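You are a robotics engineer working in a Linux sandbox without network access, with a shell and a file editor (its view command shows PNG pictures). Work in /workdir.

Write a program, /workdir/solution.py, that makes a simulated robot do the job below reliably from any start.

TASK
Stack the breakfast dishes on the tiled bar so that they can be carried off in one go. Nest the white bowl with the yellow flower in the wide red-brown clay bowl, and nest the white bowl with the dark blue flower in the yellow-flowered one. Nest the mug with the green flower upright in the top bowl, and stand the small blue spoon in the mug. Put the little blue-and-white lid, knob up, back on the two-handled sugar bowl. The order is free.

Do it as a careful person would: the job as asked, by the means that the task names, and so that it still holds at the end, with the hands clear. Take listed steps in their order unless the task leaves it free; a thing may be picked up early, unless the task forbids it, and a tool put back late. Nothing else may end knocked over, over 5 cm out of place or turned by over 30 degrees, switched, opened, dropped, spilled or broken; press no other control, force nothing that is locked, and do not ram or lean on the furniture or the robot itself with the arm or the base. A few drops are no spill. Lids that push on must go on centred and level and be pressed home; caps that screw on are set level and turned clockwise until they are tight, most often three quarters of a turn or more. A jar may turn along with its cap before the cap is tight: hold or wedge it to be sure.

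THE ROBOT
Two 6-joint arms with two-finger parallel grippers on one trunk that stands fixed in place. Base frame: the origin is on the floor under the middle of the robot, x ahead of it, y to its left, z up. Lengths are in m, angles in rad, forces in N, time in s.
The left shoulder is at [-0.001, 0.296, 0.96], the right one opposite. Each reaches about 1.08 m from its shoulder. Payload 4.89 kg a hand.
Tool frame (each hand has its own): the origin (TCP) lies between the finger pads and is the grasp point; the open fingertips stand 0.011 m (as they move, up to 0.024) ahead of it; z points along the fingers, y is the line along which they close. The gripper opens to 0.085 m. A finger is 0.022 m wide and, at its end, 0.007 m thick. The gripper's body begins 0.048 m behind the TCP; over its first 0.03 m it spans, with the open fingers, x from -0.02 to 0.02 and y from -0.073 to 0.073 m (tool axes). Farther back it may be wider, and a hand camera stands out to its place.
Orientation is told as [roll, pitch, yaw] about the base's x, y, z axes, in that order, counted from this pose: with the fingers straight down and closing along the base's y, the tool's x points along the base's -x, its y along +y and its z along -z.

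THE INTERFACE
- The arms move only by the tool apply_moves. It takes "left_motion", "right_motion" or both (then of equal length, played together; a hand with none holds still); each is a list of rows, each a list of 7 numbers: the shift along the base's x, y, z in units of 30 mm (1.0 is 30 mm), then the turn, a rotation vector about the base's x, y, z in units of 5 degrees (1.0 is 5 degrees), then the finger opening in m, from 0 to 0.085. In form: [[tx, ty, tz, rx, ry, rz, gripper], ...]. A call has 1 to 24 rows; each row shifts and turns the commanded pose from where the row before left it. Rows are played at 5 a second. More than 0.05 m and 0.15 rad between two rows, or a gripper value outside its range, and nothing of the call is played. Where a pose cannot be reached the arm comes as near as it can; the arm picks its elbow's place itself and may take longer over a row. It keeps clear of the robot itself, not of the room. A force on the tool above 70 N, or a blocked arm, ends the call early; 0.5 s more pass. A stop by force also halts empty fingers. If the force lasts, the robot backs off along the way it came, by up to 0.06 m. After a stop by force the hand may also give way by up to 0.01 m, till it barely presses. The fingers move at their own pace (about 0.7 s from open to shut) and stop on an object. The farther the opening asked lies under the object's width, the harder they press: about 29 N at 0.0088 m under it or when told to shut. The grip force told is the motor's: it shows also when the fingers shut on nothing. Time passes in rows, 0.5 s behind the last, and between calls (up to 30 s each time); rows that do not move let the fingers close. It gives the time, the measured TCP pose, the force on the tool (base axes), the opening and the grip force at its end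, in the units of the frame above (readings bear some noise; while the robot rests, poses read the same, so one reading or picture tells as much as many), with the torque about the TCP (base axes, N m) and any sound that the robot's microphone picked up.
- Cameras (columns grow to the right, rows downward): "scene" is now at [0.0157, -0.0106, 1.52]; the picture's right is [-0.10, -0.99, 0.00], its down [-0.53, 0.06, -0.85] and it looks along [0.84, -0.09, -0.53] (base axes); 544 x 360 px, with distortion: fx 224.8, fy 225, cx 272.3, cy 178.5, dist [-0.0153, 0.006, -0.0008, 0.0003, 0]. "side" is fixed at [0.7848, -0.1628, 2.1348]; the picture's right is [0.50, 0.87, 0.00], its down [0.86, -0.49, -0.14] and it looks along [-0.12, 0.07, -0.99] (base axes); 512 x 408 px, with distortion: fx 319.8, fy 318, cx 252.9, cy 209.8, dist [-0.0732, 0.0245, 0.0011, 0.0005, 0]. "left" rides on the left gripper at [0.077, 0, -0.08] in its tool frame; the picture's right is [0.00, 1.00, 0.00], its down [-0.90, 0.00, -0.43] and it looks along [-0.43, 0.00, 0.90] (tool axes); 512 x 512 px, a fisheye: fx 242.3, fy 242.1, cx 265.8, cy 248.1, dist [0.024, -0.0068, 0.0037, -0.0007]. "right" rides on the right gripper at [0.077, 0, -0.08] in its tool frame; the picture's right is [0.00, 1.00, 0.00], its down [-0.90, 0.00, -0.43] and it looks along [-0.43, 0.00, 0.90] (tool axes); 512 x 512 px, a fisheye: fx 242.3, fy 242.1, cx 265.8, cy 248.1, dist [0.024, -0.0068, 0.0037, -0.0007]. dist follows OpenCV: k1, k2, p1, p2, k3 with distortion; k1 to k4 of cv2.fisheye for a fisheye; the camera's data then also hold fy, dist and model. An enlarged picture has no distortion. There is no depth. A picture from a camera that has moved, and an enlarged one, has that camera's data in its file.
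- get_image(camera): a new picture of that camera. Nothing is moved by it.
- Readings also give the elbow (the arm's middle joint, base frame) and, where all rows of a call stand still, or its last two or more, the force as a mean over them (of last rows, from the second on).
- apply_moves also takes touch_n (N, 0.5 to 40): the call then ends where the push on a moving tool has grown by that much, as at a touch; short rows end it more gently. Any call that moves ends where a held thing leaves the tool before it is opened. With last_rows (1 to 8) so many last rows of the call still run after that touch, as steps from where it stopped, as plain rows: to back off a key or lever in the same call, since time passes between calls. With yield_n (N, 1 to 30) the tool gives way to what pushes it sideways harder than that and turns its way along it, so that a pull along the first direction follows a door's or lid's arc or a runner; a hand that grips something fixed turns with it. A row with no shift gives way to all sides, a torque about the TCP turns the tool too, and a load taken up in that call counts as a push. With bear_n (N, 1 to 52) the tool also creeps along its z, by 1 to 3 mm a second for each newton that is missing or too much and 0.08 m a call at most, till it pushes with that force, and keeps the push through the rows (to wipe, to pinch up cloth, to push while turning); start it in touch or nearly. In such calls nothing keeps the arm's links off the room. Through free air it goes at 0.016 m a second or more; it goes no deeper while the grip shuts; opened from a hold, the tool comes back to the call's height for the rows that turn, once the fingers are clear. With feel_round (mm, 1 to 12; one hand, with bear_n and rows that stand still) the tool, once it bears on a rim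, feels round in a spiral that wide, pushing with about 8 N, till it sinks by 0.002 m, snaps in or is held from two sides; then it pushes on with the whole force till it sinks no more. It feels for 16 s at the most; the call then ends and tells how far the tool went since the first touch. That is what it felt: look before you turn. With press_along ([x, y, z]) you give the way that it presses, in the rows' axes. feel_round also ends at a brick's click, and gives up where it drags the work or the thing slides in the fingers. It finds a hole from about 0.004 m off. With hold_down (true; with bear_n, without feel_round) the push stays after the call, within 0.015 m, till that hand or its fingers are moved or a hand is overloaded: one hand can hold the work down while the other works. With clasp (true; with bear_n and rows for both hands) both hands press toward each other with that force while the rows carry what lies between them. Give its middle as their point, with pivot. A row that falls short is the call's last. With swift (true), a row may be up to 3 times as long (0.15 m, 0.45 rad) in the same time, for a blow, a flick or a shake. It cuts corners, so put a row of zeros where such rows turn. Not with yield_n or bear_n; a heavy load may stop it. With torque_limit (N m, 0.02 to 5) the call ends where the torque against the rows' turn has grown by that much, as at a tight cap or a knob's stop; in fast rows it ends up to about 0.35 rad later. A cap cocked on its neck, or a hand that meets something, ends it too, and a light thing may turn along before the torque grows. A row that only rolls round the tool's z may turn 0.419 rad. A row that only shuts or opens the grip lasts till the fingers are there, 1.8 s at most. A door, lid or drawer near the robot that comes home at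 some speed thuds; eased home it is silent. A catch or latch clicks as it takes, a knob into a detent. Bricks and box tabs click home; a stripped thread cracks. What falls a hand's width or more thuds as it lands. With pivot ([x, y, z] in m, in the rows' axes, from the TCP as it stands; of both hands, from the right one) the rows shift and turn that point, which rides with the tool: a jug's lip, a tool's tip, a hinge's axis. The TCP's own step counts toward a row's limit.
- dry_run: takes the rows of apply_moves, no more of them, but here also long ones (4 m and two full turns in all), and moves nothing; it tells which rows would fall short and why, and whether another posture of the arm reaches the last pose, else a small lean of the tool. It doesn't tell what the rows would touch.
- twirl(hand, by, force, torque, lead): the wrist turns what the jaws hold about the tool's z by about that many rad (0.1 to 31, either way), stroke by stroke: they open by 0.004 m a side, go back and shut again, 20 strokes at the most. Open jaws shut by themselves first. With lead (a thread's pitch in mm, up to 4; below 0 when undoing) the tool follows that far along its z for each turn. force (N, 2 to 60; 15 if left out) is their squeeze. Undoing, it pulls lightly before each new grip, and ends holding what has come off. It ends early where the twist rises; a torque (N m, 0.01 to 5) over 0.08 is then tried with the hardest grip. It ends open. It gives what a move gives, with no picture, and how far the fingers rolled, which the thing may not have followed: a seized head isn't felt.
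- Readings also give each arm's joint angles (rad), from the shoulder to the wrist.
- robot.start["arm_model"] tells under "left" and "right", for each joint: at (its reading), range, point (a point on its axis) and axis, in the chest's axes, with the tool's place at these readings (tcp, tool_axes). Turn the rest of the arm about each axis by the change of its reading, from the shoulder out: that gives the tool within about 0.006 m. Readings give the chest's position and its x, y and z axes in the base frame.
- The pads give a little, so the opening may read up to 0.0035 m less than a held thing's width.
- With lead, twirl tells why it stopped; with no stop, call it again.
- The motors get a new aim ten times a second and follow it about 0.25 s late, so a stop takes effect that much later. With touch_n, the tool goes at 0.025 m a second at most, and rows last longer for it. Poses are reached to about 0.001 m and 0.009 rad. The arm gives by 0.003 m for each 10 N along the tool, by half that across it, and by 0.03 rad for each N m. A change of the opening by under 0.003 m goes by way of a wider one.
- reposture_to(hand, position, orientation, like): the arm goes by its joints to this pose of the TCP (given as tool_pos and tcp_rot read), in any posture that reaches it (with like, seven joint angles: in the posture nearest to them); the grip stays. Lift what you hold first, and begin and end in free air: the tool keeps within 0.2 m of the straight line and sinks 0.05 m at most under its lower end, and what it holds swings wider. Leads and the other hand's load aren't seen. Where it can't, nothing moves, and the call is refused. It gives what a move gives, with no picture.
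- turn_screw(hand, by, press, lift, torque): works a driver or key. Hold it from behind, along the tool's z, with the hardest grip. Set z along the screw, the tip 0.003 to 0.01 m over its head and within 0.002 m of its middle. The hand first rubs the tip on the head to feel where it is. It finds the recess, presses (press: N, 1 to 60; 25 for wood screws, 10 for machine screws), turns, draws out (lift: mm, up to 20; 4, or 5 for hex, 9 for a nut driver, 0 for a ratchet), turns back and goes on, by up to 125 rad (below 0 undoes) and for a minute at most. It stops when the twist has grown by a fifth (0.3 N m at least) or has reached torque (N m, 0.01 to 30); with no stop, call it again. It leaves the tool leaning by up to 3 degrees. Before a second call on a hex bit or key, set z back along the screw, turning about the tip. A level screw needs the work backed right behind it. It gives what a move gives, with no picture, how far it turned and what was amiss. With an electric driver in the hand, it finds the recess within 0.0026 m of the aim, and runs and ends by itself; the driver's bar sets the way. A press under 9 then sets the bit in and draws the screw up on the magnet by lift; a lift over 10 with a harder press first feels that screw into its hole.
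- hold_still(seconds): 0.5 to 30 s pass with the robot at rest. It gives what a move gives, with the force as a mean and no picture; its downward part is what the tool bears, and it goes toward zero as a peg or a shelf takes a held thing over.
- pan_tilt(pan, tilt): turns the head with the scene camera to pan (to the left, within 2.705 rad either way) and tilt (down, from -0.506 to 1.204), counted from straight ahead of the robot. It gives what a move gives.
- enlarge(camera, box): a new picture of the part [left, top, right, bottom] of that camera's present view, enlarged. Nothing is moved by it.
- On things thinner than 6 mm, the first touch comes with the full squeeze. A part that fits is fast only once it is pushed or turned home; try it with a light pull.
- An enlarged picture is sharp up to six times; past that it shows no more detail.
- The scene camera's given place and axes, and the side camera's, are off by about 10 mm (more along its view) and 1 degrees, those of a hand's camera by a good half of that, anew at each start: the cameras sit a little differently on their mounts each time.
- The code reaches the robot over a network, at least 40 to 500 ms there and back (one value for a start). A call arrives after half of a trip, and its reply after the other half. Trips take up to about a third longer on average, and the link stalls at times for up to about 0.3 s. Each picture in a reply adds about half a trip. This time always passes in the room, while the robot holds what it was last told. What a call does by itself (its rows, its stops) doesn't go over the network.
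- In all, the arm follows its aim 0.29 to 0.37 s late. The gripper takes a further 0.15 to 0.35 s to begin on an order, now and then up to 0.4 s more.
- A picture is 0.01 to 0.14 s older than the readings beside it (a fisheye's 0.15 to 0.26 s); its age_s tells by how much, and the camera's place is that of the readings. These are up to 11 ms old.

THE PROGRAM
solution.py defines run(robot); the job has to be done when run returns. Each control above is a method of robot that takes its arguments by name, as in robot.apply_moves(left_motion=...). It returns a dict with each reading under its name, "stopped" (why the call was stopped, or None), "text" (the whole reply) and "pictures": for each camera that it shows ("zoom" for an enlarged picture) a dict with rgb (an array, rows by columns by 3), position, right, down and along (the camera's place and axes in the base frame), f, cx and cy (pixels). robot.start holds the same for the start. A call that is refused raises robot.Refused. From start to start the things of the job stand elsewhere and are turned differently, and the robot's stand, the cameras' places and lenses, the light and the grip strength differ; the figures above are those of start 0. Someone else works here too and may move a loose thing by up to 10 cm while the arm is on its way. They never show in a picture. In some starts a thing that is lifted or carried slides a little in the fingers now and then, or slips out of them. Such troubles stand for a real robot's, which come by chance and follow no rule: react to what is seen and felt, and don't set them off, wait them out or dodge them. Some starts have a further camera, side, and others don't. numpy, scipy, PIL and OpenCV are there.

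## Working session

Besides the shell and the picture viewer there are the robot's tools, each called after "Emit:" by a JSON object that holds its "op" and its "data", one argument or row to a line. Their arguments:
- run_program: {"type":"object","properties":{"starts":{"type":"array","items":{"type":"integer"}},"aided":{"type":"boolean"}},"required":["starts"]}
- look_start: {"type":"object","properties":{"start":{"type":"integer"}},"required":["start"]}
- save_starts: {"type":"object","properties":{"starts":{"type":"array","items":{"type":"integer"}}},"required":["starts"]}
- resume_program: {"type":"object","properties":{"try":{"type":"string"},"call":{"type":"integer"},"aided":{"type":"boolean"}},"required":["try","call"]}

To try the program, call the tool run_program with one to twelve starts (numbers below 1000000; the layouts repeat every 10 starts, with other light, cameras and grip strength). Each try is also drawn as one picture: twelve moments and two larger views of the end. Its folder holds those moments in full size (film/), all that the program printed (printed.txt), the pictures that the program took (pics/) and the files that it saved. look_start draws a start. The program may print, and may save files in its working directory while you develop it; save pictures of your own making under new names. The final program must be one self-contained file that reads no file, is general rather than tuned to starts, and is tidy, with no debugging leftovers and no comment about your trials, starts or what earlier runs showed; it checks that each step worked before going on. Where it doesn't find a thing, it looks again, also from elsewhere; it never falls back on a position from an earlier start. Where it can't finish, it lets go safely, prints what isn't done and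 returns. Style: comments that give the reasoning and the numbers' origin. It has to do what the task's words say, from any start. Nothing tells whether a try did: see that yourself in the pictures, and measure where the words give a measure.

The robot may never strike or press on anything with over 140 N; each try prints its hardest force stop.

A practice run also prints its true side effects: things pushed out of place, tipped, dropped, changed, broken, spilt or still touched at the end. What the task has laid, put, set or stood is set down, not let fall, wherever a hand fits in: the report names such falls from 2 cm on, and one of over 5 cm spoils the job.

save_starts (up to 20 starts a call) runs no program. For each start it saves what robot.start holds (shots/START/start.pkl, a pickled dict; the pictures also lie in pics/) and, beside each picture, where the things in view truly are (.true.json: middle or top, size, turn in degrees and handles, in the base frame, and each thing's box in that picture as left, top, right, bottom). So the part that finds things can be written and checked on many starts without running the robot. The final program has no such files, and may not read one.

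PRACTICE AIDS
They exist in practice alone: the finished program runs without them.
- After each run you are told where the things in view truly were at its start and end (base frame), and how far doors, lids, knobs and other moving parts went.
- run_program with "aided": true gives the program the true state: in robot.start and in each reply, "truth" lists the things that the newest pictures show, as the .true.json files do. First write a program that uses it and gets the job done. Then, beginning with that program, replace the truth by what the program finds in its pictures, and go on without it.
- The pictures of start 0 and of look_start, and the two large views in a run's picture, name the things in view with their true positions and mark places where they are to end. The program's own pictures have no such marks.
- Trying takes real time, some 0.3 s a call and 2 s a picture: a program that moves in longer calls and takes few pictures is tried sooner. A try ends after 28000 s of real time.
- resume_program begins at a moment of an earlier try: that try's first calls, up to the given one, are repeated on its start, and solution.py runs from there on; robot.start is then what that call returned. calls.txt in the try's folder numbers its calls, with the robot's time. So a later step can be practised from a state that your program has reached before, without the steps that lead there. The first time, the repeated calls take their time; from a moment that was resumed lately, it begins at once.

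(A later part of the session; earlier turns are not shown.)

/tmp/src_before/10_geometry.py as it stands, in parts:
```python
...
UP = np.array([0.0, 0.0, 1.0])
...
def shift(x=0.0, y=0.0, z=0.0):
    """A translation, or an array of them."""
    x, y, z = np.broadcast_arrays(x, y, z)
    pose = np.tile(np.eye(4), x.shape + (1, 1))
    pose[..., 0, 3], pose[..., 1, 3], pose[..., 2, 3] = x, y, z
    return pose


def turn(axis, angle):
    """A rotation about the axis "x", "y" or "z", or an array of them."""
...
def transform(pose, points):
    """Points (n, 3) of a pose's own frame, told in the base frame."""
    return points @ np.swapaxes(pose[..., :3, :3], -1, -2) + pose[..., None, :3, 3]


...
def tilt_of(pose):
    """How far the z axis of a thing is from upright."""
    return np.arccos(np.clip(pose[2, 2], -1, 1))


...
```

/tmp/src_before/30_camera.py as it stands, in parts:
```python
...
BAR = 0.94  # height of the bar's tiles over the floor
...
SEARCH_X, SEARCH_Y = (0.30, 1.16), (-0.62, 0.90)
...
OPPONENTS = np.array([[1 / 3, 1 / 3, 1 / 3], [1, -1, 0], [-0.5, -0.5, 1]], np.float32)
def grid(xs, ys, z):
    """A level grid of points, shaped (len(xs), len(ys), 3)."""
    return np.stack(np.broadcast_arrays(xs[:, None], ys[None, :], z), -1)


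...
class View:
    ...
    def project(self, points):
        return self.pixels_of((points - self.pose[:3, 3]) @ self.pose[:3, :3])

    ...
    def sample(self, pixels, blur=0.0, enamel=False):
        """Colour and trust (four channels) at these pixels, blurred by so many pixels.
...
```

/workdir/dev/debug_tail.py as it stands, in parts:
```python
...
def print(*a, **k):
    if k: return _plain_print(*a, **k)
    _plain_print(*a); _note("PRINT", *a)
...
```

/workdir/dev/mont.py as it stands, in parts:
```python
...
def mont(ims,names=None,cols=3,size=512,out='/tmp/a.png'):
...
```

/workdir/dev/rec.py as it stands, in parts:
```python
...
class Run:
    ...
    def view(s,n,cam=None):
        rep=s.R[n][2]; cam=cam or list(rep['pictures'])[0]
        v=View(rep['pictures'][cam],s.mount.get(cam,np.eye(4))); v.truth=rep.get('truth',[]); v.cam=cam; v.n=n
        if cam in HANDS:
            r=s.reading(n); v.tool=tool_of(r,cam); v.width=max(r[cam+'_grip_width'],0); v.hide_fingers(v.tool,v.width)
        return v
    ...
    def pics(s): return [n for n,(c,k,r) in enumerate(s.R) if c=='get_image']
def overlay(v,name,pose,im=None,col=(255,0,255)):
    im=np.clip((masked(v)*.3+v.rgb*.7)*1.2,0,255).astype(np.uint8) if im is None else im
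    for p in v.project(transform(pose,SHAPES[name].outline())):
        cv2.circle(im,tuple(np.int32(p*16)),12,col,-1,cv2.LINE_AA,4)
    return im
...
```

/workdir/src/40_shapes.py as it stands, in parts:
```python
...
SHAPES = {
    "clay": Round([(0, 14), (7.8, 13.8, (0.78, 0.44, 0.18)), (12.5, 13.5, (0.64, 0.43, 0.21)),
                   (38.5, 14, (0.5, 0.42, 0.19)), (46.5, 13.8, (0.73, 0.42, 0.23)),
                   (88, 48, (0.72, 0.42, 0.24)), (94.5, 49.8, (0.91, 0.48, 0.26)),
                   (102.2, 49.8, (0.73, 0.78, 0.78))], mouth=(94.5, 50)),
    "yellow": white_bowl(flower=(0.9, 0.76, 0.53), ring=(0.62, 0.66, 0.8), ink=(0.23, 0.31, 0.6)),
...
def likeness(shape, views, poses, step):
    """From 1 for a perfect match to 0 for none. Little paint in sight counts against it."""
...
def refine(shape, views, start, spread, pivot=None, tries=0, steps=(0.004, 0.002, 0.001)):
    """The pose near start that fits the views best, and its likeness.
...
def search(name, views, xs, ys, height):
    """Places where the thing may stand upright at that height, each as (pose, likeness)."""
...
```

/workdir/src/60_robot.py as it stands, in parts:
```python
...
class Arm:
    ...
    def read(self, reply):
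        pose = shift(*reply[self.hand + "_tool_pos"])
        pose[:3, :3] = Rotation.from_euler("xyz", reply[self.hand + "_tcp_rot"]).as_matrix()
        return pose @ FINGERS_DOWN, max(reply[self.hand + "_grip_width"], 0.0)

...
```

View /workdir/runs/011_start43/film.png

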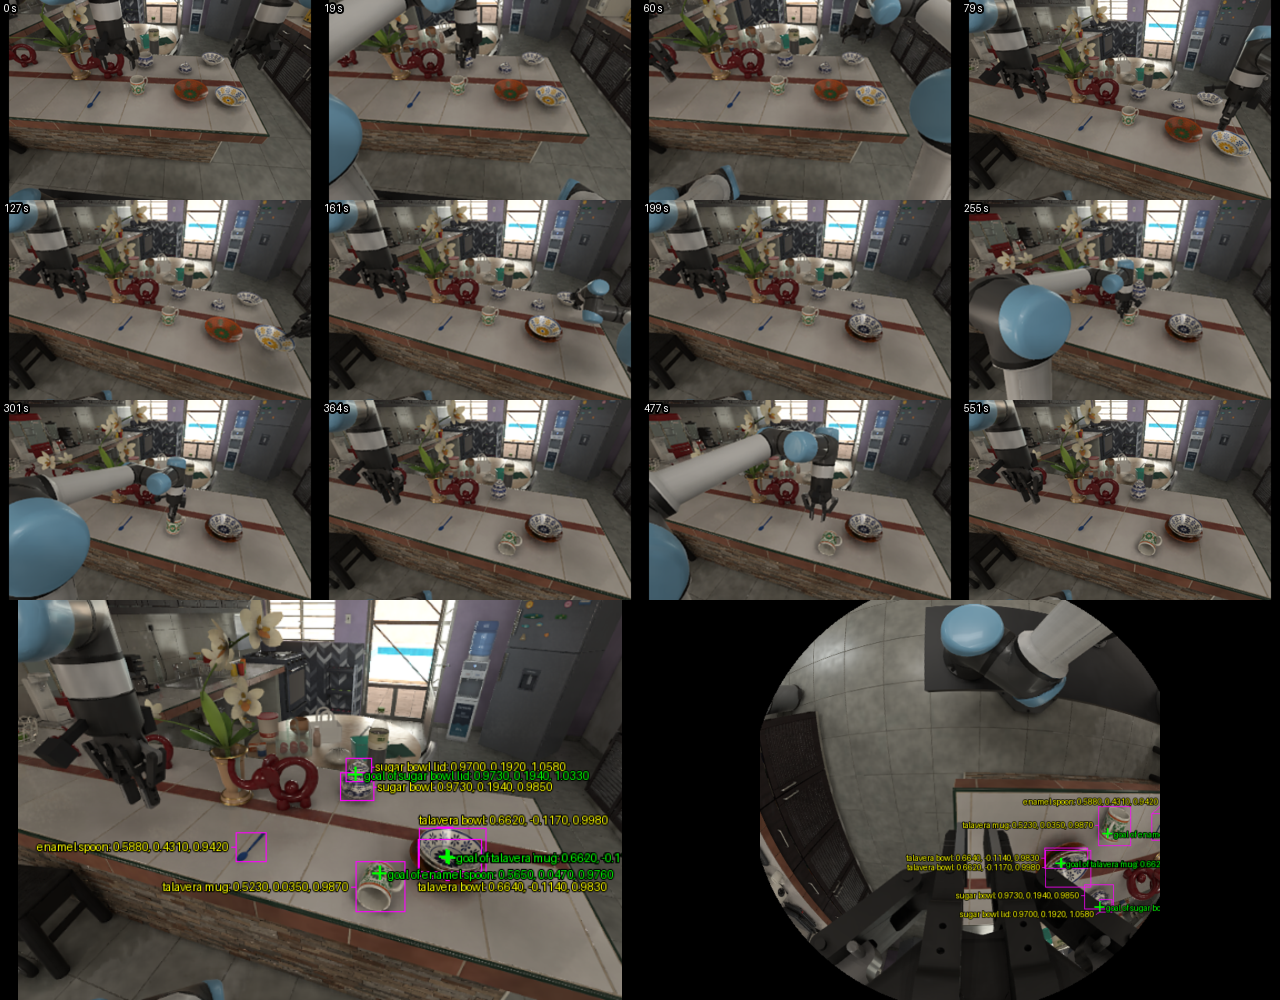

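```bash
cd /workdir/runs && sed -n '/HOLD mug/,/near its last/p' 011_start51/trace.txt | cut -c1-170 | head -30; echo; for s in 45 48 49 51; do echo == $s; grep -B4 -A6 -E "Looking round for the (yel|blue|spoon)|does not sit" 011_start$s/trace.txt | grep -v " rows " | cut -c1-150; done; grep -h -E "LOWER|SEATED|standing" 011_*/trace.txt | cut -c12-120 | sort
```

```text
[ 99 239.3] HOLD mug left lean 0 joints [0.1 0.3 1.5 1.8 1.6 0.1]
[100 243.7] left 13 rows  [0.6423, 0.2279, 1.1031] F [0.05, 0.07, -0.54] T [0.05, 0.02, 0.02] w 0.0325 0.0  
[101 243.7]   fit sight mug 0.69 at [0.6436 0.1901 0.94  ] tilt 0.0 ERR [0.6 0.1 0. ] truetilt 0
[102 246.4] left 8 rows  [0.6458, 0.2275, 1.0692] F [0.23, -0.19, -0.24] T [0.01, -0.01, 0.0] w 0.0325 0.0  
[103 247.7] left 3 rows  [0.6427, 0.2268, 1.0711] F [0.01, -0.1, -0.21] T [-0.01, 0.0, 0.0] w 0.0325 0.1  
[104 250.4] left 10 rows 2.5 [0.6431, 0.2279, 1.0315] F [-0.15, 0.14, 0.09] T [0.02, 0.02, -0.01] w 0.0325 0.0  
[105 250.4]   fit sight mug 0.53 at [0.6435 0.1903 0.94  ] tilt 0.0 ERR [0.5 0.3 0. ] truetilt 0
[106 253.1] left 3 rows  [0.6432, 0.2274, 1.0323] F [-0.49, -1.14, 1.27] T [-0.38, 0.02, -0.07] w 0.0069 37.1  
[107 255.1] left 7 rows  [0.6439, 0.2264, 1.0665] F [-0.43, 0.4, -2.01] T [0.09, -0.01, -0.02] w 0.0069 36.8  
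[108 255.1]   fit look mug 0.91 at [0.6366 0.1975 0.9623] tilt 5.3 ERR [-0.2  1.3  5.3] truetilt 6
[109 258.6] left 16 rows  [0.6135, 0.1496, 1.1845] F [0.8, 0.8, -0.4] T [-0.13, 0.11, 0.0] w 0.0 29.4 stopped in row 8 (left hand): the held thing left the tool; the comm
[109 258.6] PRINT Setback: stopped in row 8 (left hand): the held thing left the tool; the commanded pose is now the measured one.
[110 260.5] left 3 rows  [0.6127, 0.1487, 1.1859] F [-0.29, -0.09, 0.05] T [-0.03, 0.03, -0.02] w 0.0321 0.0  
[111 262.8] left 8 rows  [0.6124, 0.1483, 1.2114] F [0.08, -0.08, 0.16] T [-0.05, -0.03, -0.05] w 0.0321 0.0  
[112 264.7] left 6 rows  [0.6106, 0.1506, 1.256] F [-0.19, 0.07, 0.21] T [0.0, 0.0, -0.02] w 0.0321 0.0  
[112 264.7] PRINT Looking round for the mug.
[113 266.6] left 5 rows  [0.6096, 0.1535, 1.3362] F [-0.33, 0.22, 0.71] T [-0.01, 0.0, -0.01] w 0.0321 0.1  
[115 268.6] left 5 rows  [0.6111, 0.2393, 1.3351] F [0.19, 1.11, -0.05] T [0.01, 0.0, -0.02] w 0.0321 0.0  
[117 273.7] left 6 rows  [0.5208, 0.1497, 1.3362] F [-0.45, -0.54, -0.13] T [0.01, -0.02, 0.0] w 0.0321 0.1  
[118 273.7] PRINT Setback: the mug is not near its last place.

== 45
[ 55 167.6] HOLD blue right lean 44 joints [-0.3  0.6  1.5  2.7  1.  -2.2]
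[ 57 170.9]   fit sight blue 0.11 at [ 0.959  -0.3646  0.94  ] tilt 0.0 ERR [-35.  -60.6   0. ] truetilt 0
[ 57 170.9] PRINT Looking round for the blue-flowered bowl.
[ 61 175.8]   fit search blue 0.86 at [ 0.994 -0.303  0.94 ] tilt 0.0 ERR [0. 1. 0.] truetilt 0
[ 61 175.8] HOLD blue right lean 44 joints [-0.2  0.7  1.3  2.7  1.1 -2.1]
[ 63 179.3]   fit sight blue 0.86 at [ 0.9935 -0.3031  0.94  ] tilt 0.0 ERR [-0.5  0.9  0. ] truetilt 0
--
[148 381.5]   fit sight mug 0.51 at [ 0.5853 -0.118   0.9841] tilt 1.6 ERR [-2.6 -2.  -0.9] truetilt 1
[148 381.5]   standing 0.01 at [ 0.6002 -0.1195  1.0458] tilt 53.2 ERR [2.7 1.1 2. ] truetilt 56
[148 381.5] PRINT Looking round for the spoon.
[152 386.3]   standing 0.95 at [ 0.5988 -0.1229  1.0457] tilt 53.0 ERR [ 1.3 -2.3  1.9] truetilt 56
[152 386.3] SEATED mug True [ 8.1 -1.4 -1.9] 1.6
[152 386.3] SEATED spoon True [15.7  4.3 18.5] 53.0
== 48
[ 37 129.6]   fit look yellow 0.17 at [ 0.5448 -0.2907  0.9743] tilt 1.6 ERR [-2.5  3.5 27.2] truetilt 15
[ 37 129.6]   fit look yellow 0.31 at [ 0.5443 -0.2976  0.9418] tilt 12.3 ERR [-4.8  3.2 -5.9] truetilt 15
[ 37 129.6] PRINT Setback: the yellow-flowered bowl does not sit in the fingers as it should.
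[ 42 141.7] PRINT Looking round for the yellow-flowered bowl.
[ 46 145.8]   fit search yellow 0.90 at [ 0.5485 -0.3003  0.94  ] tilt 0.0 ERR [ 0.5 -1.3  0. ] truetilt 0
[ 46 145.8]   fit locate yellow 0.90 at [ 0.5486 -0.3009  0.9409] tilt 0.4 ERR [ 0.6 -1.7  0.9] truetilt 0
[ 46 145.8] HOLD yellow right lean 44 joints [-0.3  0.5  1.4  1.2  1.2  2. ]
== 49
[ 28  89.3] HOLD yellow right lean 44 joints [-0.3  0.4  1.4  1.1  1.3 -1.3]
[ 31 128.2]   fit sight yellow 0.24 at [ 0.5171 -0.3374  0.94  ] tilt 0.0 ERR [-53.9 -29.4   0. ] truetilt 0
[ 31 128.2] PRINT Looking round for the yellow-flowered bowl.
[ 35 134.1]   fit search yellow 0.90 at [ 0.5716 -0.3079  0.94  ] tilt 0.0 ERR [0.6 0.1 0. ] truetilt 0
[ 35 134.1] HOLD yellow right lean 44 joints [-0.3  0.6  1.2  1.   1.3 -1.2]
[ 37 137.8]   fit sight yellow 0.88 at [ 0.571  -0.3068  0.94  ] tilt 0.0 ERR [0.  1.2 0. ] truetilt 0
== 51
[ 28  79.1] HOLD yellow right lean 44 joints [-0.4  0.4  1.5  1.2  1.2 -1.2]
[ 31 116.6]   fit sight yellow 0.13 at [ 0.5114 -0.3158  0.94  ] tilt 0.0 ERR [-56.6 -80.8   0. ] truetilt 0
[ 31 116.6] PRINT Looking round for the yellow-flowered bowl.
[ 35 120.7]   fit search yellow 0.89 at [ 0.5673 -0.235   0.94  ] tilt 0.0 ERR [-0.7  0.   0. ] truetilt 0
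[ 35 120.7]   fit search yellow 0.43 at [ 0.4729 -0.1862  0.94  ] tilt 0.0 ERR [-95.1  48.8   0. ] truetilt 0
[ 35 120.7] HOLD yellow right lean 44 joints [-0.2  0.5  1.3  1.2  1.1 -1.1]
   standing 0.01 at [ 0.6002 -0.1195  1.0458] tilt 53.2 ERR [2.7 1.1 2. ] truetilt 56
   standing 0.86 at [ 0.4498 -0.0934  1.0501] tilt 55.7 ERR [-0.5  1.7  5.2] truetilt 55
   standing 0.88 at [ 0.6123 -0.0612  1.053 ] tilt 61.2 ERR [ 2.8 -0.3  6. ] truetilt 58
   standing 0.92 at [ 0.478  -0.1191  1.0479] tilt 54.3 ERR [0.6 0.9 3. ] truetilt 55
   standing 0.95 at [ 0.5988 -0.1229  1.0457] tilt 53.0 ERR [ 1.3 -2.3  1.9] truetilt 56
 LOWER blue True high 0.1 spin 20 droop 9.4
 LOWER blue True high 1.9 spin 30 droop 4.2
 LOWER blue True high 2.8 spin 20 droop 9.2
 LOWER blue True high 3.0 spin 20 droop 5.2
 LOWER blue True high 4.9 spin 350 droop 7.0
 LOWER blue True high 5.3 spin 20 droop 8.1
 LOWER lid True high -0.0 spin 20 droop 0.5
 LOWER lid True high -0.1 spin 20 droop 0.8
 LOWER lid True high 0.1 spin 10 droop 0.3
 LOWER lid True high 0.1 spin 60 droop 0.9
 LOWER lid True high 0.3 spin 20 droop 0.5
 LOWER lid True high 0.6 spin 30 droop 0.8
 LOWER mug True high -1.1 spin 320 droop 1.7
 LOWER mug True high -1.2 spin 340 droop 2.8
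 LOWER mug True high 0.1 spin 330 droop 2.0
 LOWER mug True high 2.1 spin 340 droop 2.4
 LOWER spoon True high -3.2 spin 150 droop 0.7
 LOWER spoon True high -3.3 spin 150 droop 0.7
 LOWER spoon True high -4.2 spin 150 droop 0.7
 LOWER spoon True high -5.2 spin 140 droop 0.1
 LOWER yellow True high -0.1 spin 20 droop 6.6
 LOWER yellow True high 0.5 spin 10 droop 8.1
 LOWER yellow True high 0.7 spin 10 droop 5.4
 LOWER yellow True high 1.2 spin 20 droop 3.2
 LOWER yellow True high 1.4 spin 10 droop 7.1
 LOWER yellow True high 3.0 spin 20 droop 5.5
 SEATED blue True [ 0.5 -0.7  0.4] 0.3
 SEATED blue True [ 1.1  0.  -0.4] 0.4
 SEATED blue True [ 1.3 -1.4 -0.2] 0.5
 SEATED blue True [ 2.1 -0.3 -0.2] 0.5
 SEATED blue True [-1.   0.7  0.4] 0.3
 SEATED blue True [-1.2  1.3  0.1] 0.4
 SEATED blue True [-1.2 -1.1  0.1] 0.4
 SEATED blue True [-1.9 -1.9 -0.1] 0.2
 SEATED blue True [0.7 0.9 0. ] 0.3
 SEATED blue True [1.9 2.4 0. ] 0.3
 SEATED lid True [-0.1 -0.6  0.6] 1.5
 SEATED lid True [-0.6 -1.6  0.5] 0.8
 SEATED lid True [-0.8  0.3  0.3] 0.7
 SEATED lid True [-1.1 -2.7  0.2] 1.6
 SEATED lid True [-1.5  0.4  0.8] 0.2
 SEATED lid True [-3.8 -2.   1.4] 0.5
 SEATED mug True [ 0.3 -0.3  0.6] 0.3
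 SEATED mug True [ 0.8 -0.3  1.9] 1.1
 SEATED mug True [ 8.1 -1.4 -1.9] 1.6
 SEATED mug True [-0.1  0.7 -0.3] 0.8
 SEATED mug True [-0.2  0.3  2.4] 1.5
 SEATED mug True [-0.3  1.2  0.6] 2.1
 SEATED mug True [1.2 0.7 0. ] 0.3
 SEATED mug True [3.3 0.8 2.2] 2.8
 SEATED spoon True [15.2 -3.3 26.2] 61.2
 SEATED spoon True [15.7  4.3 18.5] 53.0
 SEATED spoon True [15.7 -4.3 18.5] 55.7
 SEATED spoon True [16.  -1.1 19.2] 54.3
 SEATED yellow True [ 0.3 -0.7  0.8] 0.2
 SEATED yellow True [ 0.3 -2.1  0.6] 0.1
 SEATED yellow True [-0.7 -2.   0.6] 0.1
 SEATED yellow True [-0.9 -0.6  0.8] 0.2
 SEATED yellow True [-1.2  1.5 -0. ] 0.2
 SEATED yellow True [-1.2 -0.3  1.1] 0.2
 SEATED yellow True [-1.4  1.1 -0. ] 0.2
 SEATED yellow True [-1.5 -1.   0.5] 0.2
 SEATED yellow True [-2.1 -0.8  0.5] 0.2
 SEATED yellow True [-3.6  1.5  0.4] 0.1
 SEATED yellow True [-5.2  1.5  0.4] 0.1
 SEATED yellow True [0.9 0.3 1.1] 0.2
```

```bash
cd /workdir/dev && cat > takes.py <<'E'
from rec import *
import re
name=sys.argv[1]
for d in sorted(sum([glob.glob(f'/workdir/runs/{p}_*') for p in sys.argv[2:]],[])):
    L=open(d+'/trace.txt').read().split('\n')
    rows=[(i,l) for i,l in enumerate(L) if ' rows ' in l]
    def F(l): return float(re.search(r' w \S+ (\S+)',l).group(1))
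    cur=None
    for k,(i,l) in enumerate(rows):
        hs=[x for x in L[:i] if 'HOLD' in x]
        if not hs or f'HOLD {name}' not in hs[-1]: continue
        if F(l)>8 and F(rows[k-1][1])<8:
            T=re.search(r'T (\[.*?\])',l).group(1); w=re.search(r' w (\S+)',l).group(1)
            out=[]; j=i+1
            while j<len(L) and not ('LOWER' in L[j] or 'left the' in L[j] or 'HOLD' in L[j]):
                m=re.search(r'fit look \w+ (\S+) at \[.*? (\S+) *\] tilt (\S+)',L[j])
                if m: out.append(f'{m.group(1)}/t{m.group(3)}'+(f'/z{m.group(2)}' if not out else ''))
                j+=1
            w2=re.search(r' w (\S+)',rows[k+1][1]).group(1) if k+1<len(rows) else ''
            print(os.path.basename(d)[:3],d[-2:],hs[-1].split('HOLD')[1].split('joints')[0],'w',w,w2,'F',F(l),'T',T,*out[:4],'LOST' if j<len(L) and 'left the' in L[j] else '')
E
OMP_NUM_THREADS=1 python takes.py mug 008 009 010 011
```

```text
010 42  mug left lean 0  w 0.0063 0.0063 F 38.5 T [0.17, 0.31, -0.01] 0.93/t2.0/z0.9783 0.88/t0.4 0.90/t0.3 
010 43  mug left lean 0  w 0.0071 0.0071 F 20.7 T [0.02, -0.24, 0.05] 0.92/t2.1/z0.9795 0.80/t1.4 0.82/t0.5 
010 44  mug left lean 0  w 0.0061 0.0061 F 27.1 T [0.28, -0.15, -0.06] 0.93/t1.5/z0.9792 0.91/t0.4 0.92/t0.3 
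010 45  mug left lean 0  w 0.0047 0.0047 F 35.6 T [0.26, -0.29, 0.02] 0.89/t0.3/z0.9807 LOST
010 46  mug left lean 0  w 0.0052 0.0052 F 31.6 T [0.14, -0.29, 0.1] 0.88/t0.7/z0.9819 0.85/t0.8 0.86/t0.3 
010 47  mug left lean 0  w 0.0046 0.0046 F 24.5 T [0.28, -0.05, 0.06] 0.93/t1.9/z0.9777 0.86/t0.3 0.86/t0.1 
011 43  mug left lean 0  w 0.0048 0.0048 F 19.3 T [-0.07, -0.16, -0.05] 0.91/t1.6/z0.9741 LOST
011 43  mug left lean 0  w 0.0065 0.004 F 20.9 T [-0.06, -0.35, -0.06] 0.76/t4.3/z0.9612 LOST
011 45  mug left lean 0  w 0.0075 0.0075 F 38.1 T [-0.29, -0.18, 0.03] 0.93/t1.5/z0.9735 0.90/t0.4 0.91/t0.3 
011 48  mug left lean 0  w 0.0065 0.0067 F 28.4 T [-0.2, 0.11, 0.07] 0.93/t1.7/z0.9739 0.91/t0.5 0.92/t0.2 
011 49  mug left lean 0  w 0.0073 0.0073 F 41.8 T [-0.37, 0.11, -0.01] 0.94/t1.9/z0.9732 0.92/t0.2 0.92/t0.4 
011 50  mug left lean 0  w 0.0066 0.006 F 20.0 T [-0.34, 0.01, 0.01] 0.93/t2.1/z0.9726 0.86/t0.3 0.87/t0.4 
011 51  mug left lean 0  w 0.0069 0.0069 F 37.1 T [-0.38, 0.02, -0.07] 0.91/t5.3/z0.9623 LOST
```

```bash
cd /workdir/dev && cat > t.tmp.py <<'E'
from rec import *
ims=[];nm=[]
for run,ns in (('011_start51',(105,108)),('011_start43',(97,101,115,118))):
    r=Run(run)
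    for n in ns: v=r.view(n); ims.append(np.clip(v.rgb*1.25,0,255).astype(np.uint8)); nm.append(f'{run} {n}')
mont(ims,nm,cols=3)
E
OMP_NUM_THREADS=1 python t.tmp.py
```

```text
(no output)
```

View /tmp/a.png

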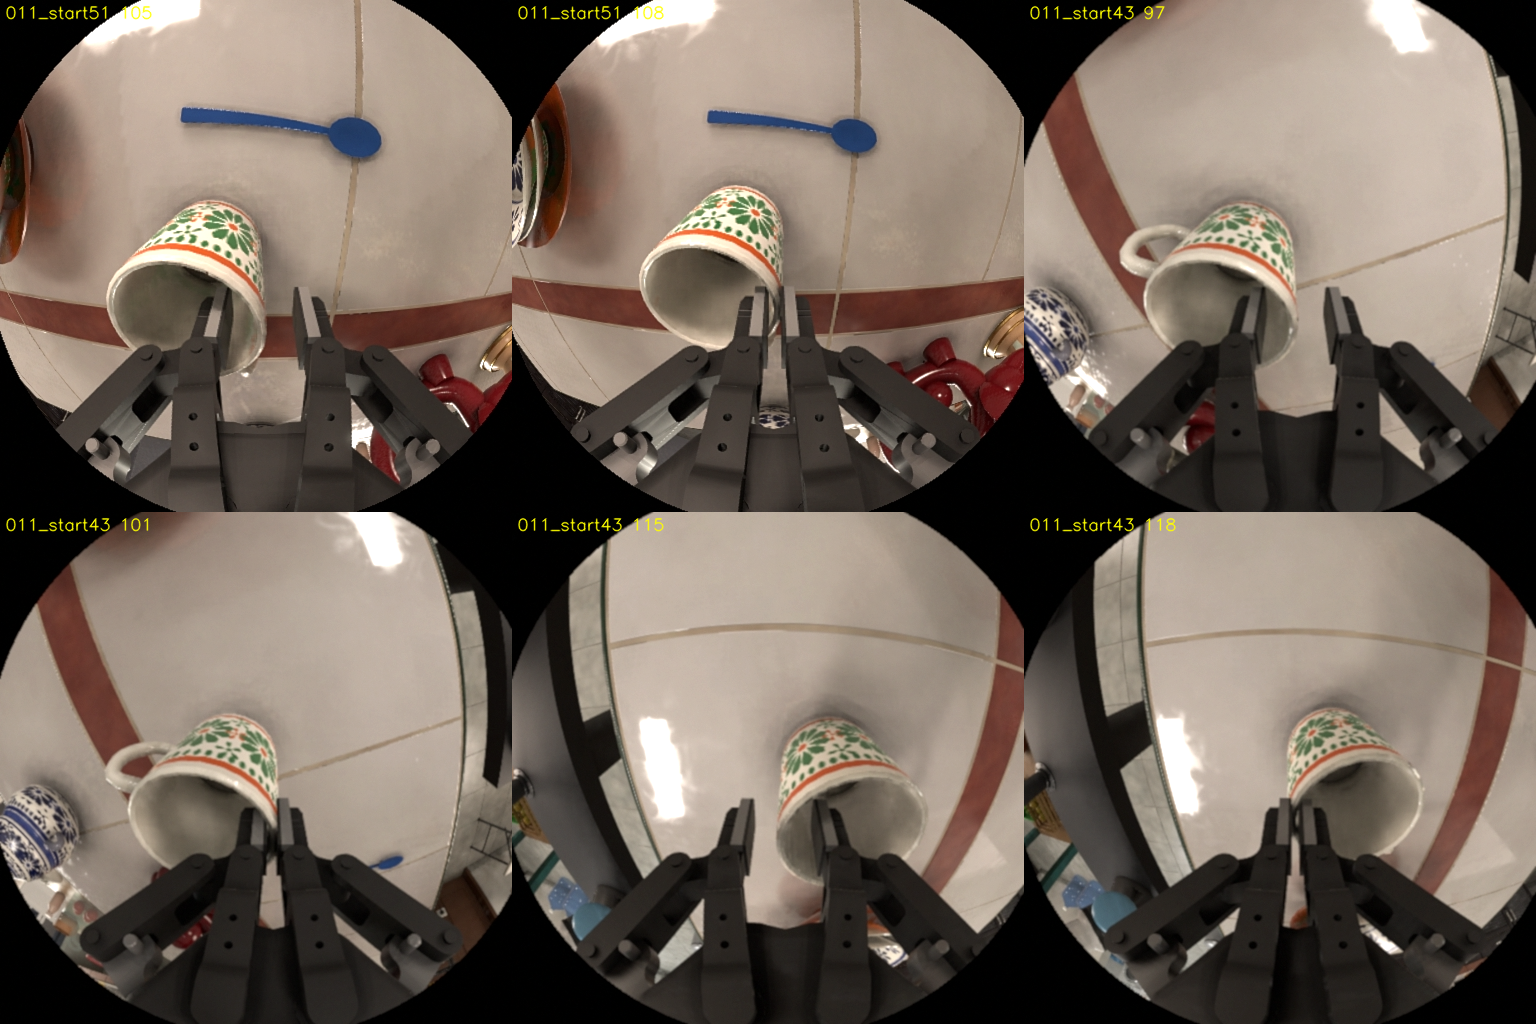

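```bash
cd /workdir/dev && cat > t.tmp.py <<'E'
from rec import *
LY=shift(z=.04)@turn('y',np.radians(88.5))@shift(z=-.045)
ims=[];nm=[]
for run,sets in (('011_start51',[(114,116,118),(122,124,126,128,130)]),('011_start43',[(124,),(130,132,134,136),(139,141,143)]),('010_start45',[None])):
    r=Run(run)
    for ns in sets:
        if ns is None: ns=[n for n in r.pics() if 192<n<204][:3]
        ns=[n for n in ns if n in r.pics()]
        V=[r.view(n) for n in ns]
        T=[t for v in V for t in v.truth if 'mug' in t['name']]
        if not T: print(run,ns,'no truth'); continue
        top=np.array([t['top'] for t in T if 'top' in t][0]); c=np.array([t['centre'] for t in T if 'centre' in t][0])
        print(run,ns,top,c,[t.get('tilt') for t in T][:2])
        for g,st,ny in ((.012,.008,18),(.009,.006,24)):
            t0=time.time()
            pl=grid(np.arange(c[0]-.15,c[0]+.15,g),np.arange(c[1]-.15,c[1]+.15,g),BAR).reshape(-1,3)+[.004,.003,0]
            P=(shift(*pl.T)[:,None]@turn('z',np.arange(ny)*2*np.pi/ny)@LY).reshape(-1,4,4)
            sc=likeness(SHAPES['mug'],V,P,st); d=np.linalg.norm(transform(P,np.array([[0,0,.004]]))[:,0]-top,axis=1)
            b=P[np.argmax(sc)]; piv=shift(*(b@shift(z=.045))[:3,3])
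            p,l=refine(SHAPES['mug'],V,b,[.01,.01,0,0,0,.2],piv)
            print('  ',g,'near',sc[d<.015].max().round(2),'far',sc[d>.03].max().round(2),'refined',round(l,2),np.round(((p@shift(z=.004))[:3,3]-top)*1e3,1),round(time.time()-t0))
        v=min(V,key=lambda v:np.linalg.norm(v.project(c[None])[0]-[256,200]))
        x,y=np.int32(np.clip(v.project(c[None])[0],80,432)); ims+= [np.clip(v.rgb*1.2,0,255).astype(np.uint8)[y-80:y+80,x-80:x+80],overlay(v,'mug',p)[y-80:y+80,x-80:x+80]]; nm+=[f'{run} {v.n}']*2
mont(ims,nm,cols=4,size=380)
E
OMP_NUM_THREADS=1 python t.tmp.py
```

```text
011_start51 [114, 116, 118] [0.635 0.286 0.977] [0.628 0.33  0.97 ] [88, None]
   0.012 near 0.27 far 0.62 refined 0.29 [101.7 -86.6   1.9] 6
   0.009 near 0.3 far 0.56 refined 0.3 [101.8 -82.4   1.9] 19
011_start51 [122, 124, 126, 128, 130] [0.635 0.286 0.977] [0.628 0.33  0.97 ] [88, None]
   0.012 near 0.25 far 0.49 refined 0.22 [105.2   5.5   1.9] 10
   0.009 near 0.28 far 0.47 refined 0.3 [  67.4 -106.3    1.9] 36
011_start43 [124] [0.565 0.047 0.976] [0.523 0.035 0.987] [89, None]
   0.012 near 0.27 far 0.47 refined 0.12 [-16.6  54.6   2.9] 2
   0.009 near 0.3 far 0.43 refined 0.15 [-141.6 -105.6    2.9] 7
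011_start43 [130, 132, 134, 136] [0.565 0.047 0.976] [0.523 0.035 0.987] [89, None]
   0.012 near 0.23 far 0.5 refined 0.33 [-149.  -155.9    2.9] 10
   0.009 near 0.19 far 0.45 refined 0.32 [-149.4 -139.5    2.9] 32
011_start43 [139, 141, 143] [0.565 0.047 0.976] [0.523 0.035 0.987] [89, None]
   0.012 near 0.28 far 0.45 refined 0.3 [-148.2 -112.2    2.9] 8
   0.009 near 0.28 far 0.45 refined 0.3 [-148.5  -94.1    2.9] 26
010_start45 [197, 199, 201] [0.445 0.233 0.977] [0.406 0.211 0.969] [88, None]
   0.012 near 0.26 far 0.46 refined 0.11 [-16.   32.8   1.9] 9
   0.009 near 0.28 far 0.39 refined 0.11 [-16.4  33.2   1.9] 24
```

View /tmp/a.png

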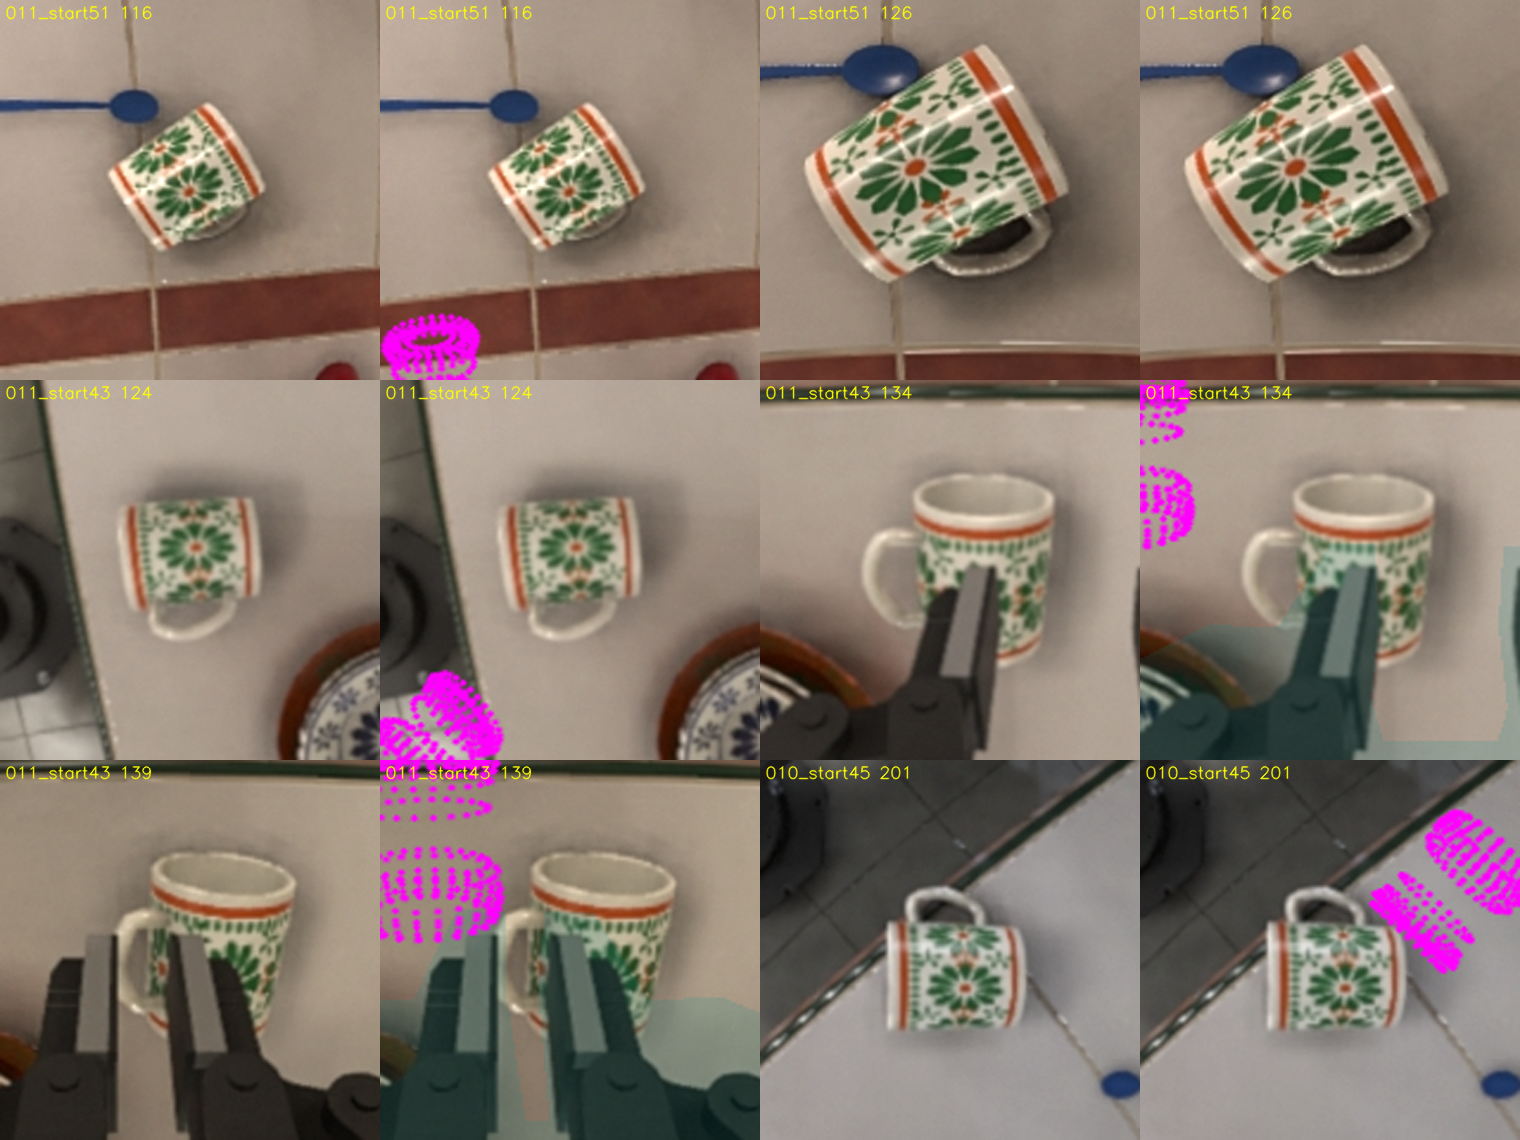

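```bash
cd /workdir/dev && cat > t.tmp.py <<'E'
from rec import *
LY=shift(z=.04)@turn('y',np.radians(88.5))@shift(z=-.045)
ims=[];nm=[]
for run,sets in (('011_start51',[(114,116,118),(122,124,126,128,130)]),('011_start43',[(124,),(130,132,134,136),(139,141,143)]),('010_start45',[(197,199,201)])):
    r=Run(run)
    for ns in sets:
        V=[r.view(n) for n in ns]
        T=[t for v in V for t in v.truth if 'mug' in t['name']]
        top=np.array([t['top'] for t in T if 'top' in t][0]); c=np.array([t['centre'] for t in T if 'centre' in t][0])
        places=grid(np.arange(*SEARCH_X,.006),np.arange(*SEARCH_Y,.006),BAR)
        promise=sights=0
        for v in V:
            f=v.sample(v.project(places+.05*UP)); L,rg,by,cl=np.moveaxis(f,-1,0)
            cue=np.float32((rg<-.2*L-.02)&(by<-.02))
            promise=promise+cv2.GaussianBlur(cue*cl,(0,0),3); sights=sights+cv2.GaussianBlur(cl,(0,0),3)
        pr=(promise/(sights+.5)).ravel(); o=np.argsort(-pr); pl=places.reshape(-1,3)
        far=np.linalg.norm(pl[:,:2]-c[:2],axis=1)>.08
        print(run,ns,'cue',pr.max().round(2),'far',pr[far].max().round(2),pl[far][np.argmax(pr[far]),:2],'best',pl[o[0],:2]-c[:2])
        for st in (.004,.003):
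            t0=time.time(); ny=24
            P=(shift(*pl[o[:80]].T)[:,None]@turn('z',np.arange(ny)*2*np.pi/ny)@LY).reshape(-1,4,4)
            sc=likeness(SHAPES['mug'],V,P,st); d=np.linalg.norm(transform(P,np.array([[0,0,.004]]))[:,0]-top,axis=1)
            res=[]
            for sel in (d<.02,d>.02):
                if not sel.any(): continue
                b=P[sel][np.argmax(sc[sel])]; piv=shift(*(b@shift(z=.045))[:3,3])
                p,l=refine(SHAPES['mug'],V,b,[.01,.01,0,0,0,.2],piv); res.append((p,l,sc[sel].max()))
            print('  ',st,*[f"coarse {k:.2f} refined {l:.2f} {np.round(((p@shift(z=.004))[:3,3]-top)*1e3)}" for p,l,k in res],round(time.time()-t0))
        p=max(res,key=lambda x:x[1])[0]
        v=min(V,key=lambda v:np.linalg.norm(v.project(c[None])[0]-[256,200]))
        x,y=np.int32(np.clip(v.project(c[None])[0],80,432)); ims+= [overlay(v,'mug',p)[y-80:y+80,x-80:x+80]]; nm+=[f'{run} {v.n}']
mont(ims,nm,cols=3,size=380)
E
OMP_NUM_THREADS=1 python t.tmp.py
```

```text
011_start51 (114, 116, 118) cue 0.27 far 0.02 [0.552 0.304] best [-0.01  -0.008]
   0.004 coarse 0.34 refined 0.44 [2. 1. 2.] coarse 0.26 refined 0.28 [-38.  74.   2.] 7
   0.003 coarse 0.37 refined 0.44 [2. 1. 2.] coarse 0.24 refined 0.28 [-38.  74.   2.] 9
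011_start51 (122, 124, 126, 128, 130) cue 0.25 far 0.04 [0.564 0.28 ] best [-0.004 -0.014]
   0.004 coarse 0.37 refined 0.45 [2. 1. 2.] coarse 0.19 refined 0.15 [-44.  65.   2.] 12
   0.003 coarse 0.43 refined 0.45 [2. 1. 2.] coarse 0.16 refined 0.15 [-44.  65.   2.] 16
011_start43 (124,) cue 0.19 far 0.0 [0.57 0.1 ] best [0.005 0.017]
   0.004 coarse 0.31 refined 0.50 [1. 2. 3.] coarse 0.23 refined 0.13 [-41. -31.   3.] 3
   0.003 coarse 0.32 refined 0.50 [1. 2. 3.] coarse 0.22 refined 0.23 [ 4. 17.  3.] 3
011_start43 (130, 132, 134, 136) cue 0.18 far 0.05 [0.42  0.376] best [0.011 0.017]
   0.004 coarse 0.32 refined 0.59 [ 1. -1.  3.] coarse 0.36 refined 0.51 [ -3. -23.   3.] 10
   0.003 coarse 0.38 refined 0.59 [ 1. -1.  3.] coarse 0.46 refined 0.51 [ -3. -23.   3.] 13
011_start43 (139, 141, 143) cue 0.2 far 0.07 [ 0.42  -0.122] best [0.011 0.023]
   0.004 coarse 0.33 refined 0.55 [1. 2. 3.] coarse 0.26 refined 0.40 [ -1. -25.   3.] 7
   0.003 coarse 0.41 refined 0.55 [1. 2. 3.] coarse 0.36 refined 0.40 [ -1. -25.   3.] 9
010_start45 (197, 199, 201) cue 0.25 far 0.01 [0.468 0.16 ] best [ 0.014 -0.009]
   0.004 coarse 0.32 refined 0.48 [-2.  1.  2.] coarse 0.24 refined 0.46 [ 2. -2.  2.] 7
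   0.003 coarse 0.35 refined 0.48 [-2.  1.  2.] coarse 0.29 refined 0.46 [ 2. -2.  2.] 8
```

```bash
cd /workdir/dev && cat learn.py; cat > t.tmp.py <<'E'
from rec import *
LY=shift(z=.04)@turn('y',np.radians(88.5))@shift(z=-.045)
sh=SHAPES['mug']; rows=[]; ims=[]
zs=np.arange(-.004,.096,.001); az=np.radians(np.arange(0,360,2))
rr=np.interp(zs,sh.corners[6:,1][::-1],sh.corners[6:,0][::-1])
pts=np.stack([rr[None]*np.cos(az[:,None]),rr[None]*np.sin(az[:,None]),zs[None]+0*az[:,None]],-1); nrm=np.stack([np.cos(az),np.sin(az),0*az],-1)[:,None]
for run,ns,yaw in (('011_start51',(114,116,118,122,124,126,128,130),0),('011_start43',(124,130,132,134,136,139,141,143),0),('010_start45',(197,199,201),0)):
    r=Run(run); V=[r.view(n) for n in ns]
    T=[t for v in V for t in v.truth if 'mug' in t['name']]
    top=np.array([t['top'] for t in T if 'top' in t][0]); c=np.array([t['centre'] for t in T if 'centre' in t][0])
    y0=np.arctan2(*(c-top)[1::-1]); best=None
    for dy in (-.4,0,.4):
        b=shift(*top[:2],BAR)@turn('z',y0+dy)@shift(x=.041)@LY
        p,l=refine(sh,V,b,[.006,.006,.003,0.03,0.03,.2],shift(*(b@shift(z=.045))[:3,3]),tries=300)
        if best is None or l>best[1]: best=p,l
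    p=best[0]; print(run,best[1],(p@shift(z=.004))[:3,3]-top,np.degrees(tilt_of(p)))
    for v in V:
        loc=(np.linalg.inv(p)@v.pose)[:3,3]
        if np.linalg.norm(loc)>.33: continue
        s=loc-pts; s/=np.linalg.norm(s,axis=-1,keepdims=True); f=v.sample(v.project(transform(p,pts.reshape(-1,3)).reshape(pts.shape)))
        w=f[...,3]*((s*nrm).sum(-1)>.5)
        if w.sum()<1500: continue
        rgb=f[...,:3]@np.linalg.inv(OPPONENTS.T); rows.append(((rgb*w[...,None]).sum(0),w.sum(0))); ims.append(np.uint8(np.clip(rgb*w[...,None]*170,0,255)).transpose(1,0,2)[::-1])
m=sum(a for a,b in rows)/sum(b for a,b in rows)[:,None]
for z,c in list(zip(zs,m))[::-1]: print(round(z*1e3),np.round(c,2),end='; ')
mont(ims,None,cols=4,size=360)
E
OMP_NUM_THREADS=1 python t.tmp.py
```

```text
from rec import *
cv2.setNumThreads(1)
RUNS=[os.path.basename(d) for d in sorted(glob.glob('/workdir/runs/008_start3[0-8]'))]
for name in sys.argv[1:]:
    sh=SHAPES[name]; D=[]
    for run in RUNS:
        r=Run(run); first=None; pics=set()
        for f in r.F:
            if f['name']==name and f['caller']=='sight':
                v=r.fitview(f); T,tilt=true_pose(name,f['pose'],v.truth)
                if T is None or tilt>1 or distance(T,f['pose'])>.005 or f['like']<.35 or len(pics)>=4: continue
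                if first is None: first=T
                pics.add(f['pic']); D.append((v,T,1.))
        if first is None: continue
        c=[]
        for n in r.pics()[:12]:
            v=r.view(n); T,tilt=true_pose(name,first,v.truth)
            if v.cam=='scene' or T is None or distance(T,first)>.11: continue
            d=np.linalg.norm(T[:3,3]-v.pose[:3,3])
            if compare(sh,v,T[None],.002)[1][0]>.15 and d<.55: c.append((d,n,v,T))
        D+=[(v,T,.7) for d,n,v,T in sorted(c,key=lambda x:x[0])[:2]]
    inv=np.linalg.inv(OPPONENTS); C0=sh.corners.copy()
    def score():
        probes.cache_clear()
        return sum(w*likeness(sh,[v],T[None],.0013)[0] for v,T,w in D)/sum(d[2] for d in D)-1e-4*(((sh.corners-C0)*1e3)**2).sum()
    best=score(); print(name,len(D),best)
    for st in(1,1,.5,.5,.25):
        for A,unit in((sh.corners,.001),(sh.paint,.1)):
            for i in np.ndindex(A.shape):
                if A is sh.corners and i==(0,0) and A[i]==0: continue
                for sg in(1,-1):
                    o=A[i]; A[i]=o+sg*st*unit*(.5 if A is sh.paint and i[1] else 1); s=score()
                    if s>best: best=s; break
                    A[i]=o
        print(round(best,3),end=' ',flush=True)
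    print('\n',name,[(round(r*1e3,1),round(z*1e3,1),tuple(round(float(x),2) for x in inv@c)) for (r,z),c in zip(sh.corners.tolist(),np.vstack([[0,0,0],sh.paint]))],flush=True)
011_start51 0.4676593212587714 [ 0.0013  0.001  -0.0003] 87.71974853049169
011_start43 0.5755130308354974 [0.0012 0.0011 0.0016] 88.20171592934791
010_start45 0.5029906552358258 [-0.0015  0.0003 -0.0021] 87.97542299662526
95 [0.74 0.74 0.72]; 94 [0.8  0.79 0.76]; 93 [0.95 0.95 0.92]; 92 [1.11 1.13 1.1 ]; 91 [1.17 1.2  1.17]; 90 [1.18 1.2  1.18]; 89 [1.21 1.2  1.18]; 88 [1.22 1.12 1.07]; 87 [1.05 0.76 0.63]; 86 [0.97 0.53 0.33]; 85 [1.01 0.51 0.28]; 84 [1.02 0.51 0.28]; 83 [0.99 0.52 0.3 ]; 82 [1.04 0.7  0.55]; 81 [1.22 1.1  1.02]; 80 [1.12 1.15 1.08]; 79 [0.91 1.02 0.92]; 78 [0.81 0.95 0.83]; 77 [0.75 0.9  0.78]; 76 [0.76 0.91 0.79]; 75 [0.81 0.95 0.83]; 74 [0.93 1.05 0.96]; 73 [1.08 1.18 1.12]; 72 [1.15 1.23 1.18]; 71 [1.18 1.24 1.21]; 70 [1.17 1.25 1.2 ]; 69 [1.1  1.19 1.13]; 68 [1.03 1.13 1.06]; 67 [1.01 1.12 1.05]; 66 [1.02 1.13 1.06]; 65 [0.98 1.11 1.02]; 64 [0.94 1.07 0.98]; 63 [0.88 1.03 0.92]; 62 [0.87 1.02 0.91]; 61 [0.88 1.04 0.93]; 60 [0.9  1.05 0.94]; 59 [0.87 1.03 0.92]; 58 [0.83 0.99 0.87]; 57 [0.79 0.95 0.83]; 56 [0.78 0.95 0.83]; 55 [0.8  0.96 0.84]; 54 [0.83 0.98 0.86]; 53 [0.82 0.95 0.83]; 52 [0.78 0.9  0.78]; 51 [0.77 0.88 0.75]; 50 [0.8  0.89 0.76]; 49 [0.83 0.9  0.79]; 48 [0.85 0.91 0.79]; 47 [0.84 0.88 0.77]; 46 [0.82 0.85 0.72]; 45 [0.79 0.81 0.67]; 44 [0.81 0.81 0.67]; 43 [0.81 0.81 0.67]; 42 [0.8  0.8  0.66]; 41 [0.78 0.79 0.66]; 40 [0.78 0.81 0.68]; 39 [0.81 0.85 0.73]; 38 [0.83 0.89 0.77]; 37 [0.82 0.89 0.78]; 36 [0.78 0.87 0.75]; 35 [0.75 0.85 0.73]; 34 [0.73 0.84 0.72]; 33 [0.74 0.86 0.75]; 32 [0.75 0.89 0.77]; 31 [0.74 0.89 0.77]; 30 [0.72 0.87 0.75]; 29 [0.7  0.85 0.73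]; 28 [0.69 0.84 0.72]; 27 [0.72 0.87 0.75]; 26 [0.75 0.89 0.78]; 25 [0.76 0.89 0.78]; 24 [0.77 0.9  0.79]; 23 [0.8  0.92 0.82]; 22 [0.85 0.96 0.87]; 21 [0.88 0.99 0.9 ]; 20 [0.88 0.98 0.9 ]; 19 [0.91 0.99 0.92]; 18 [0.98 1.06 1.  ]; 17 [1.04 1.11 1.06]; 16 [1.06 1.12 1.08]; 15 [1.07 1.12 1.08]; 14 [1.08 1.12 1.08]; 13 [1.11 1.14 1.09]; 12 [1.15 1.12 1.07]; 11 [1.12 0.99 0.91]; 10 [1.01 0.73 0.6 ]; 9 [0.94 0.55 0.38]; 8 [0.94 0.54 0.37]; 7 [1.01 0.7  0.56]; 6 [1.11 0.92 0.84]; 5 [1.19 1.12 1.08]; 4 [1.18 1.18 1.15]; 3 [1.17 1.19 1.16]; 2 [1.16 1.18 1.16]; 1 [1.12 1.14 1.12]; 0 [1.02 1.03 1.  ]; -1 [0.92 0.92 0.89]; -2 [0.9  0.89 0.86]; -3 [0.89 0.89 0.86]; -4 [0.89 0.88 0.86]; 
```

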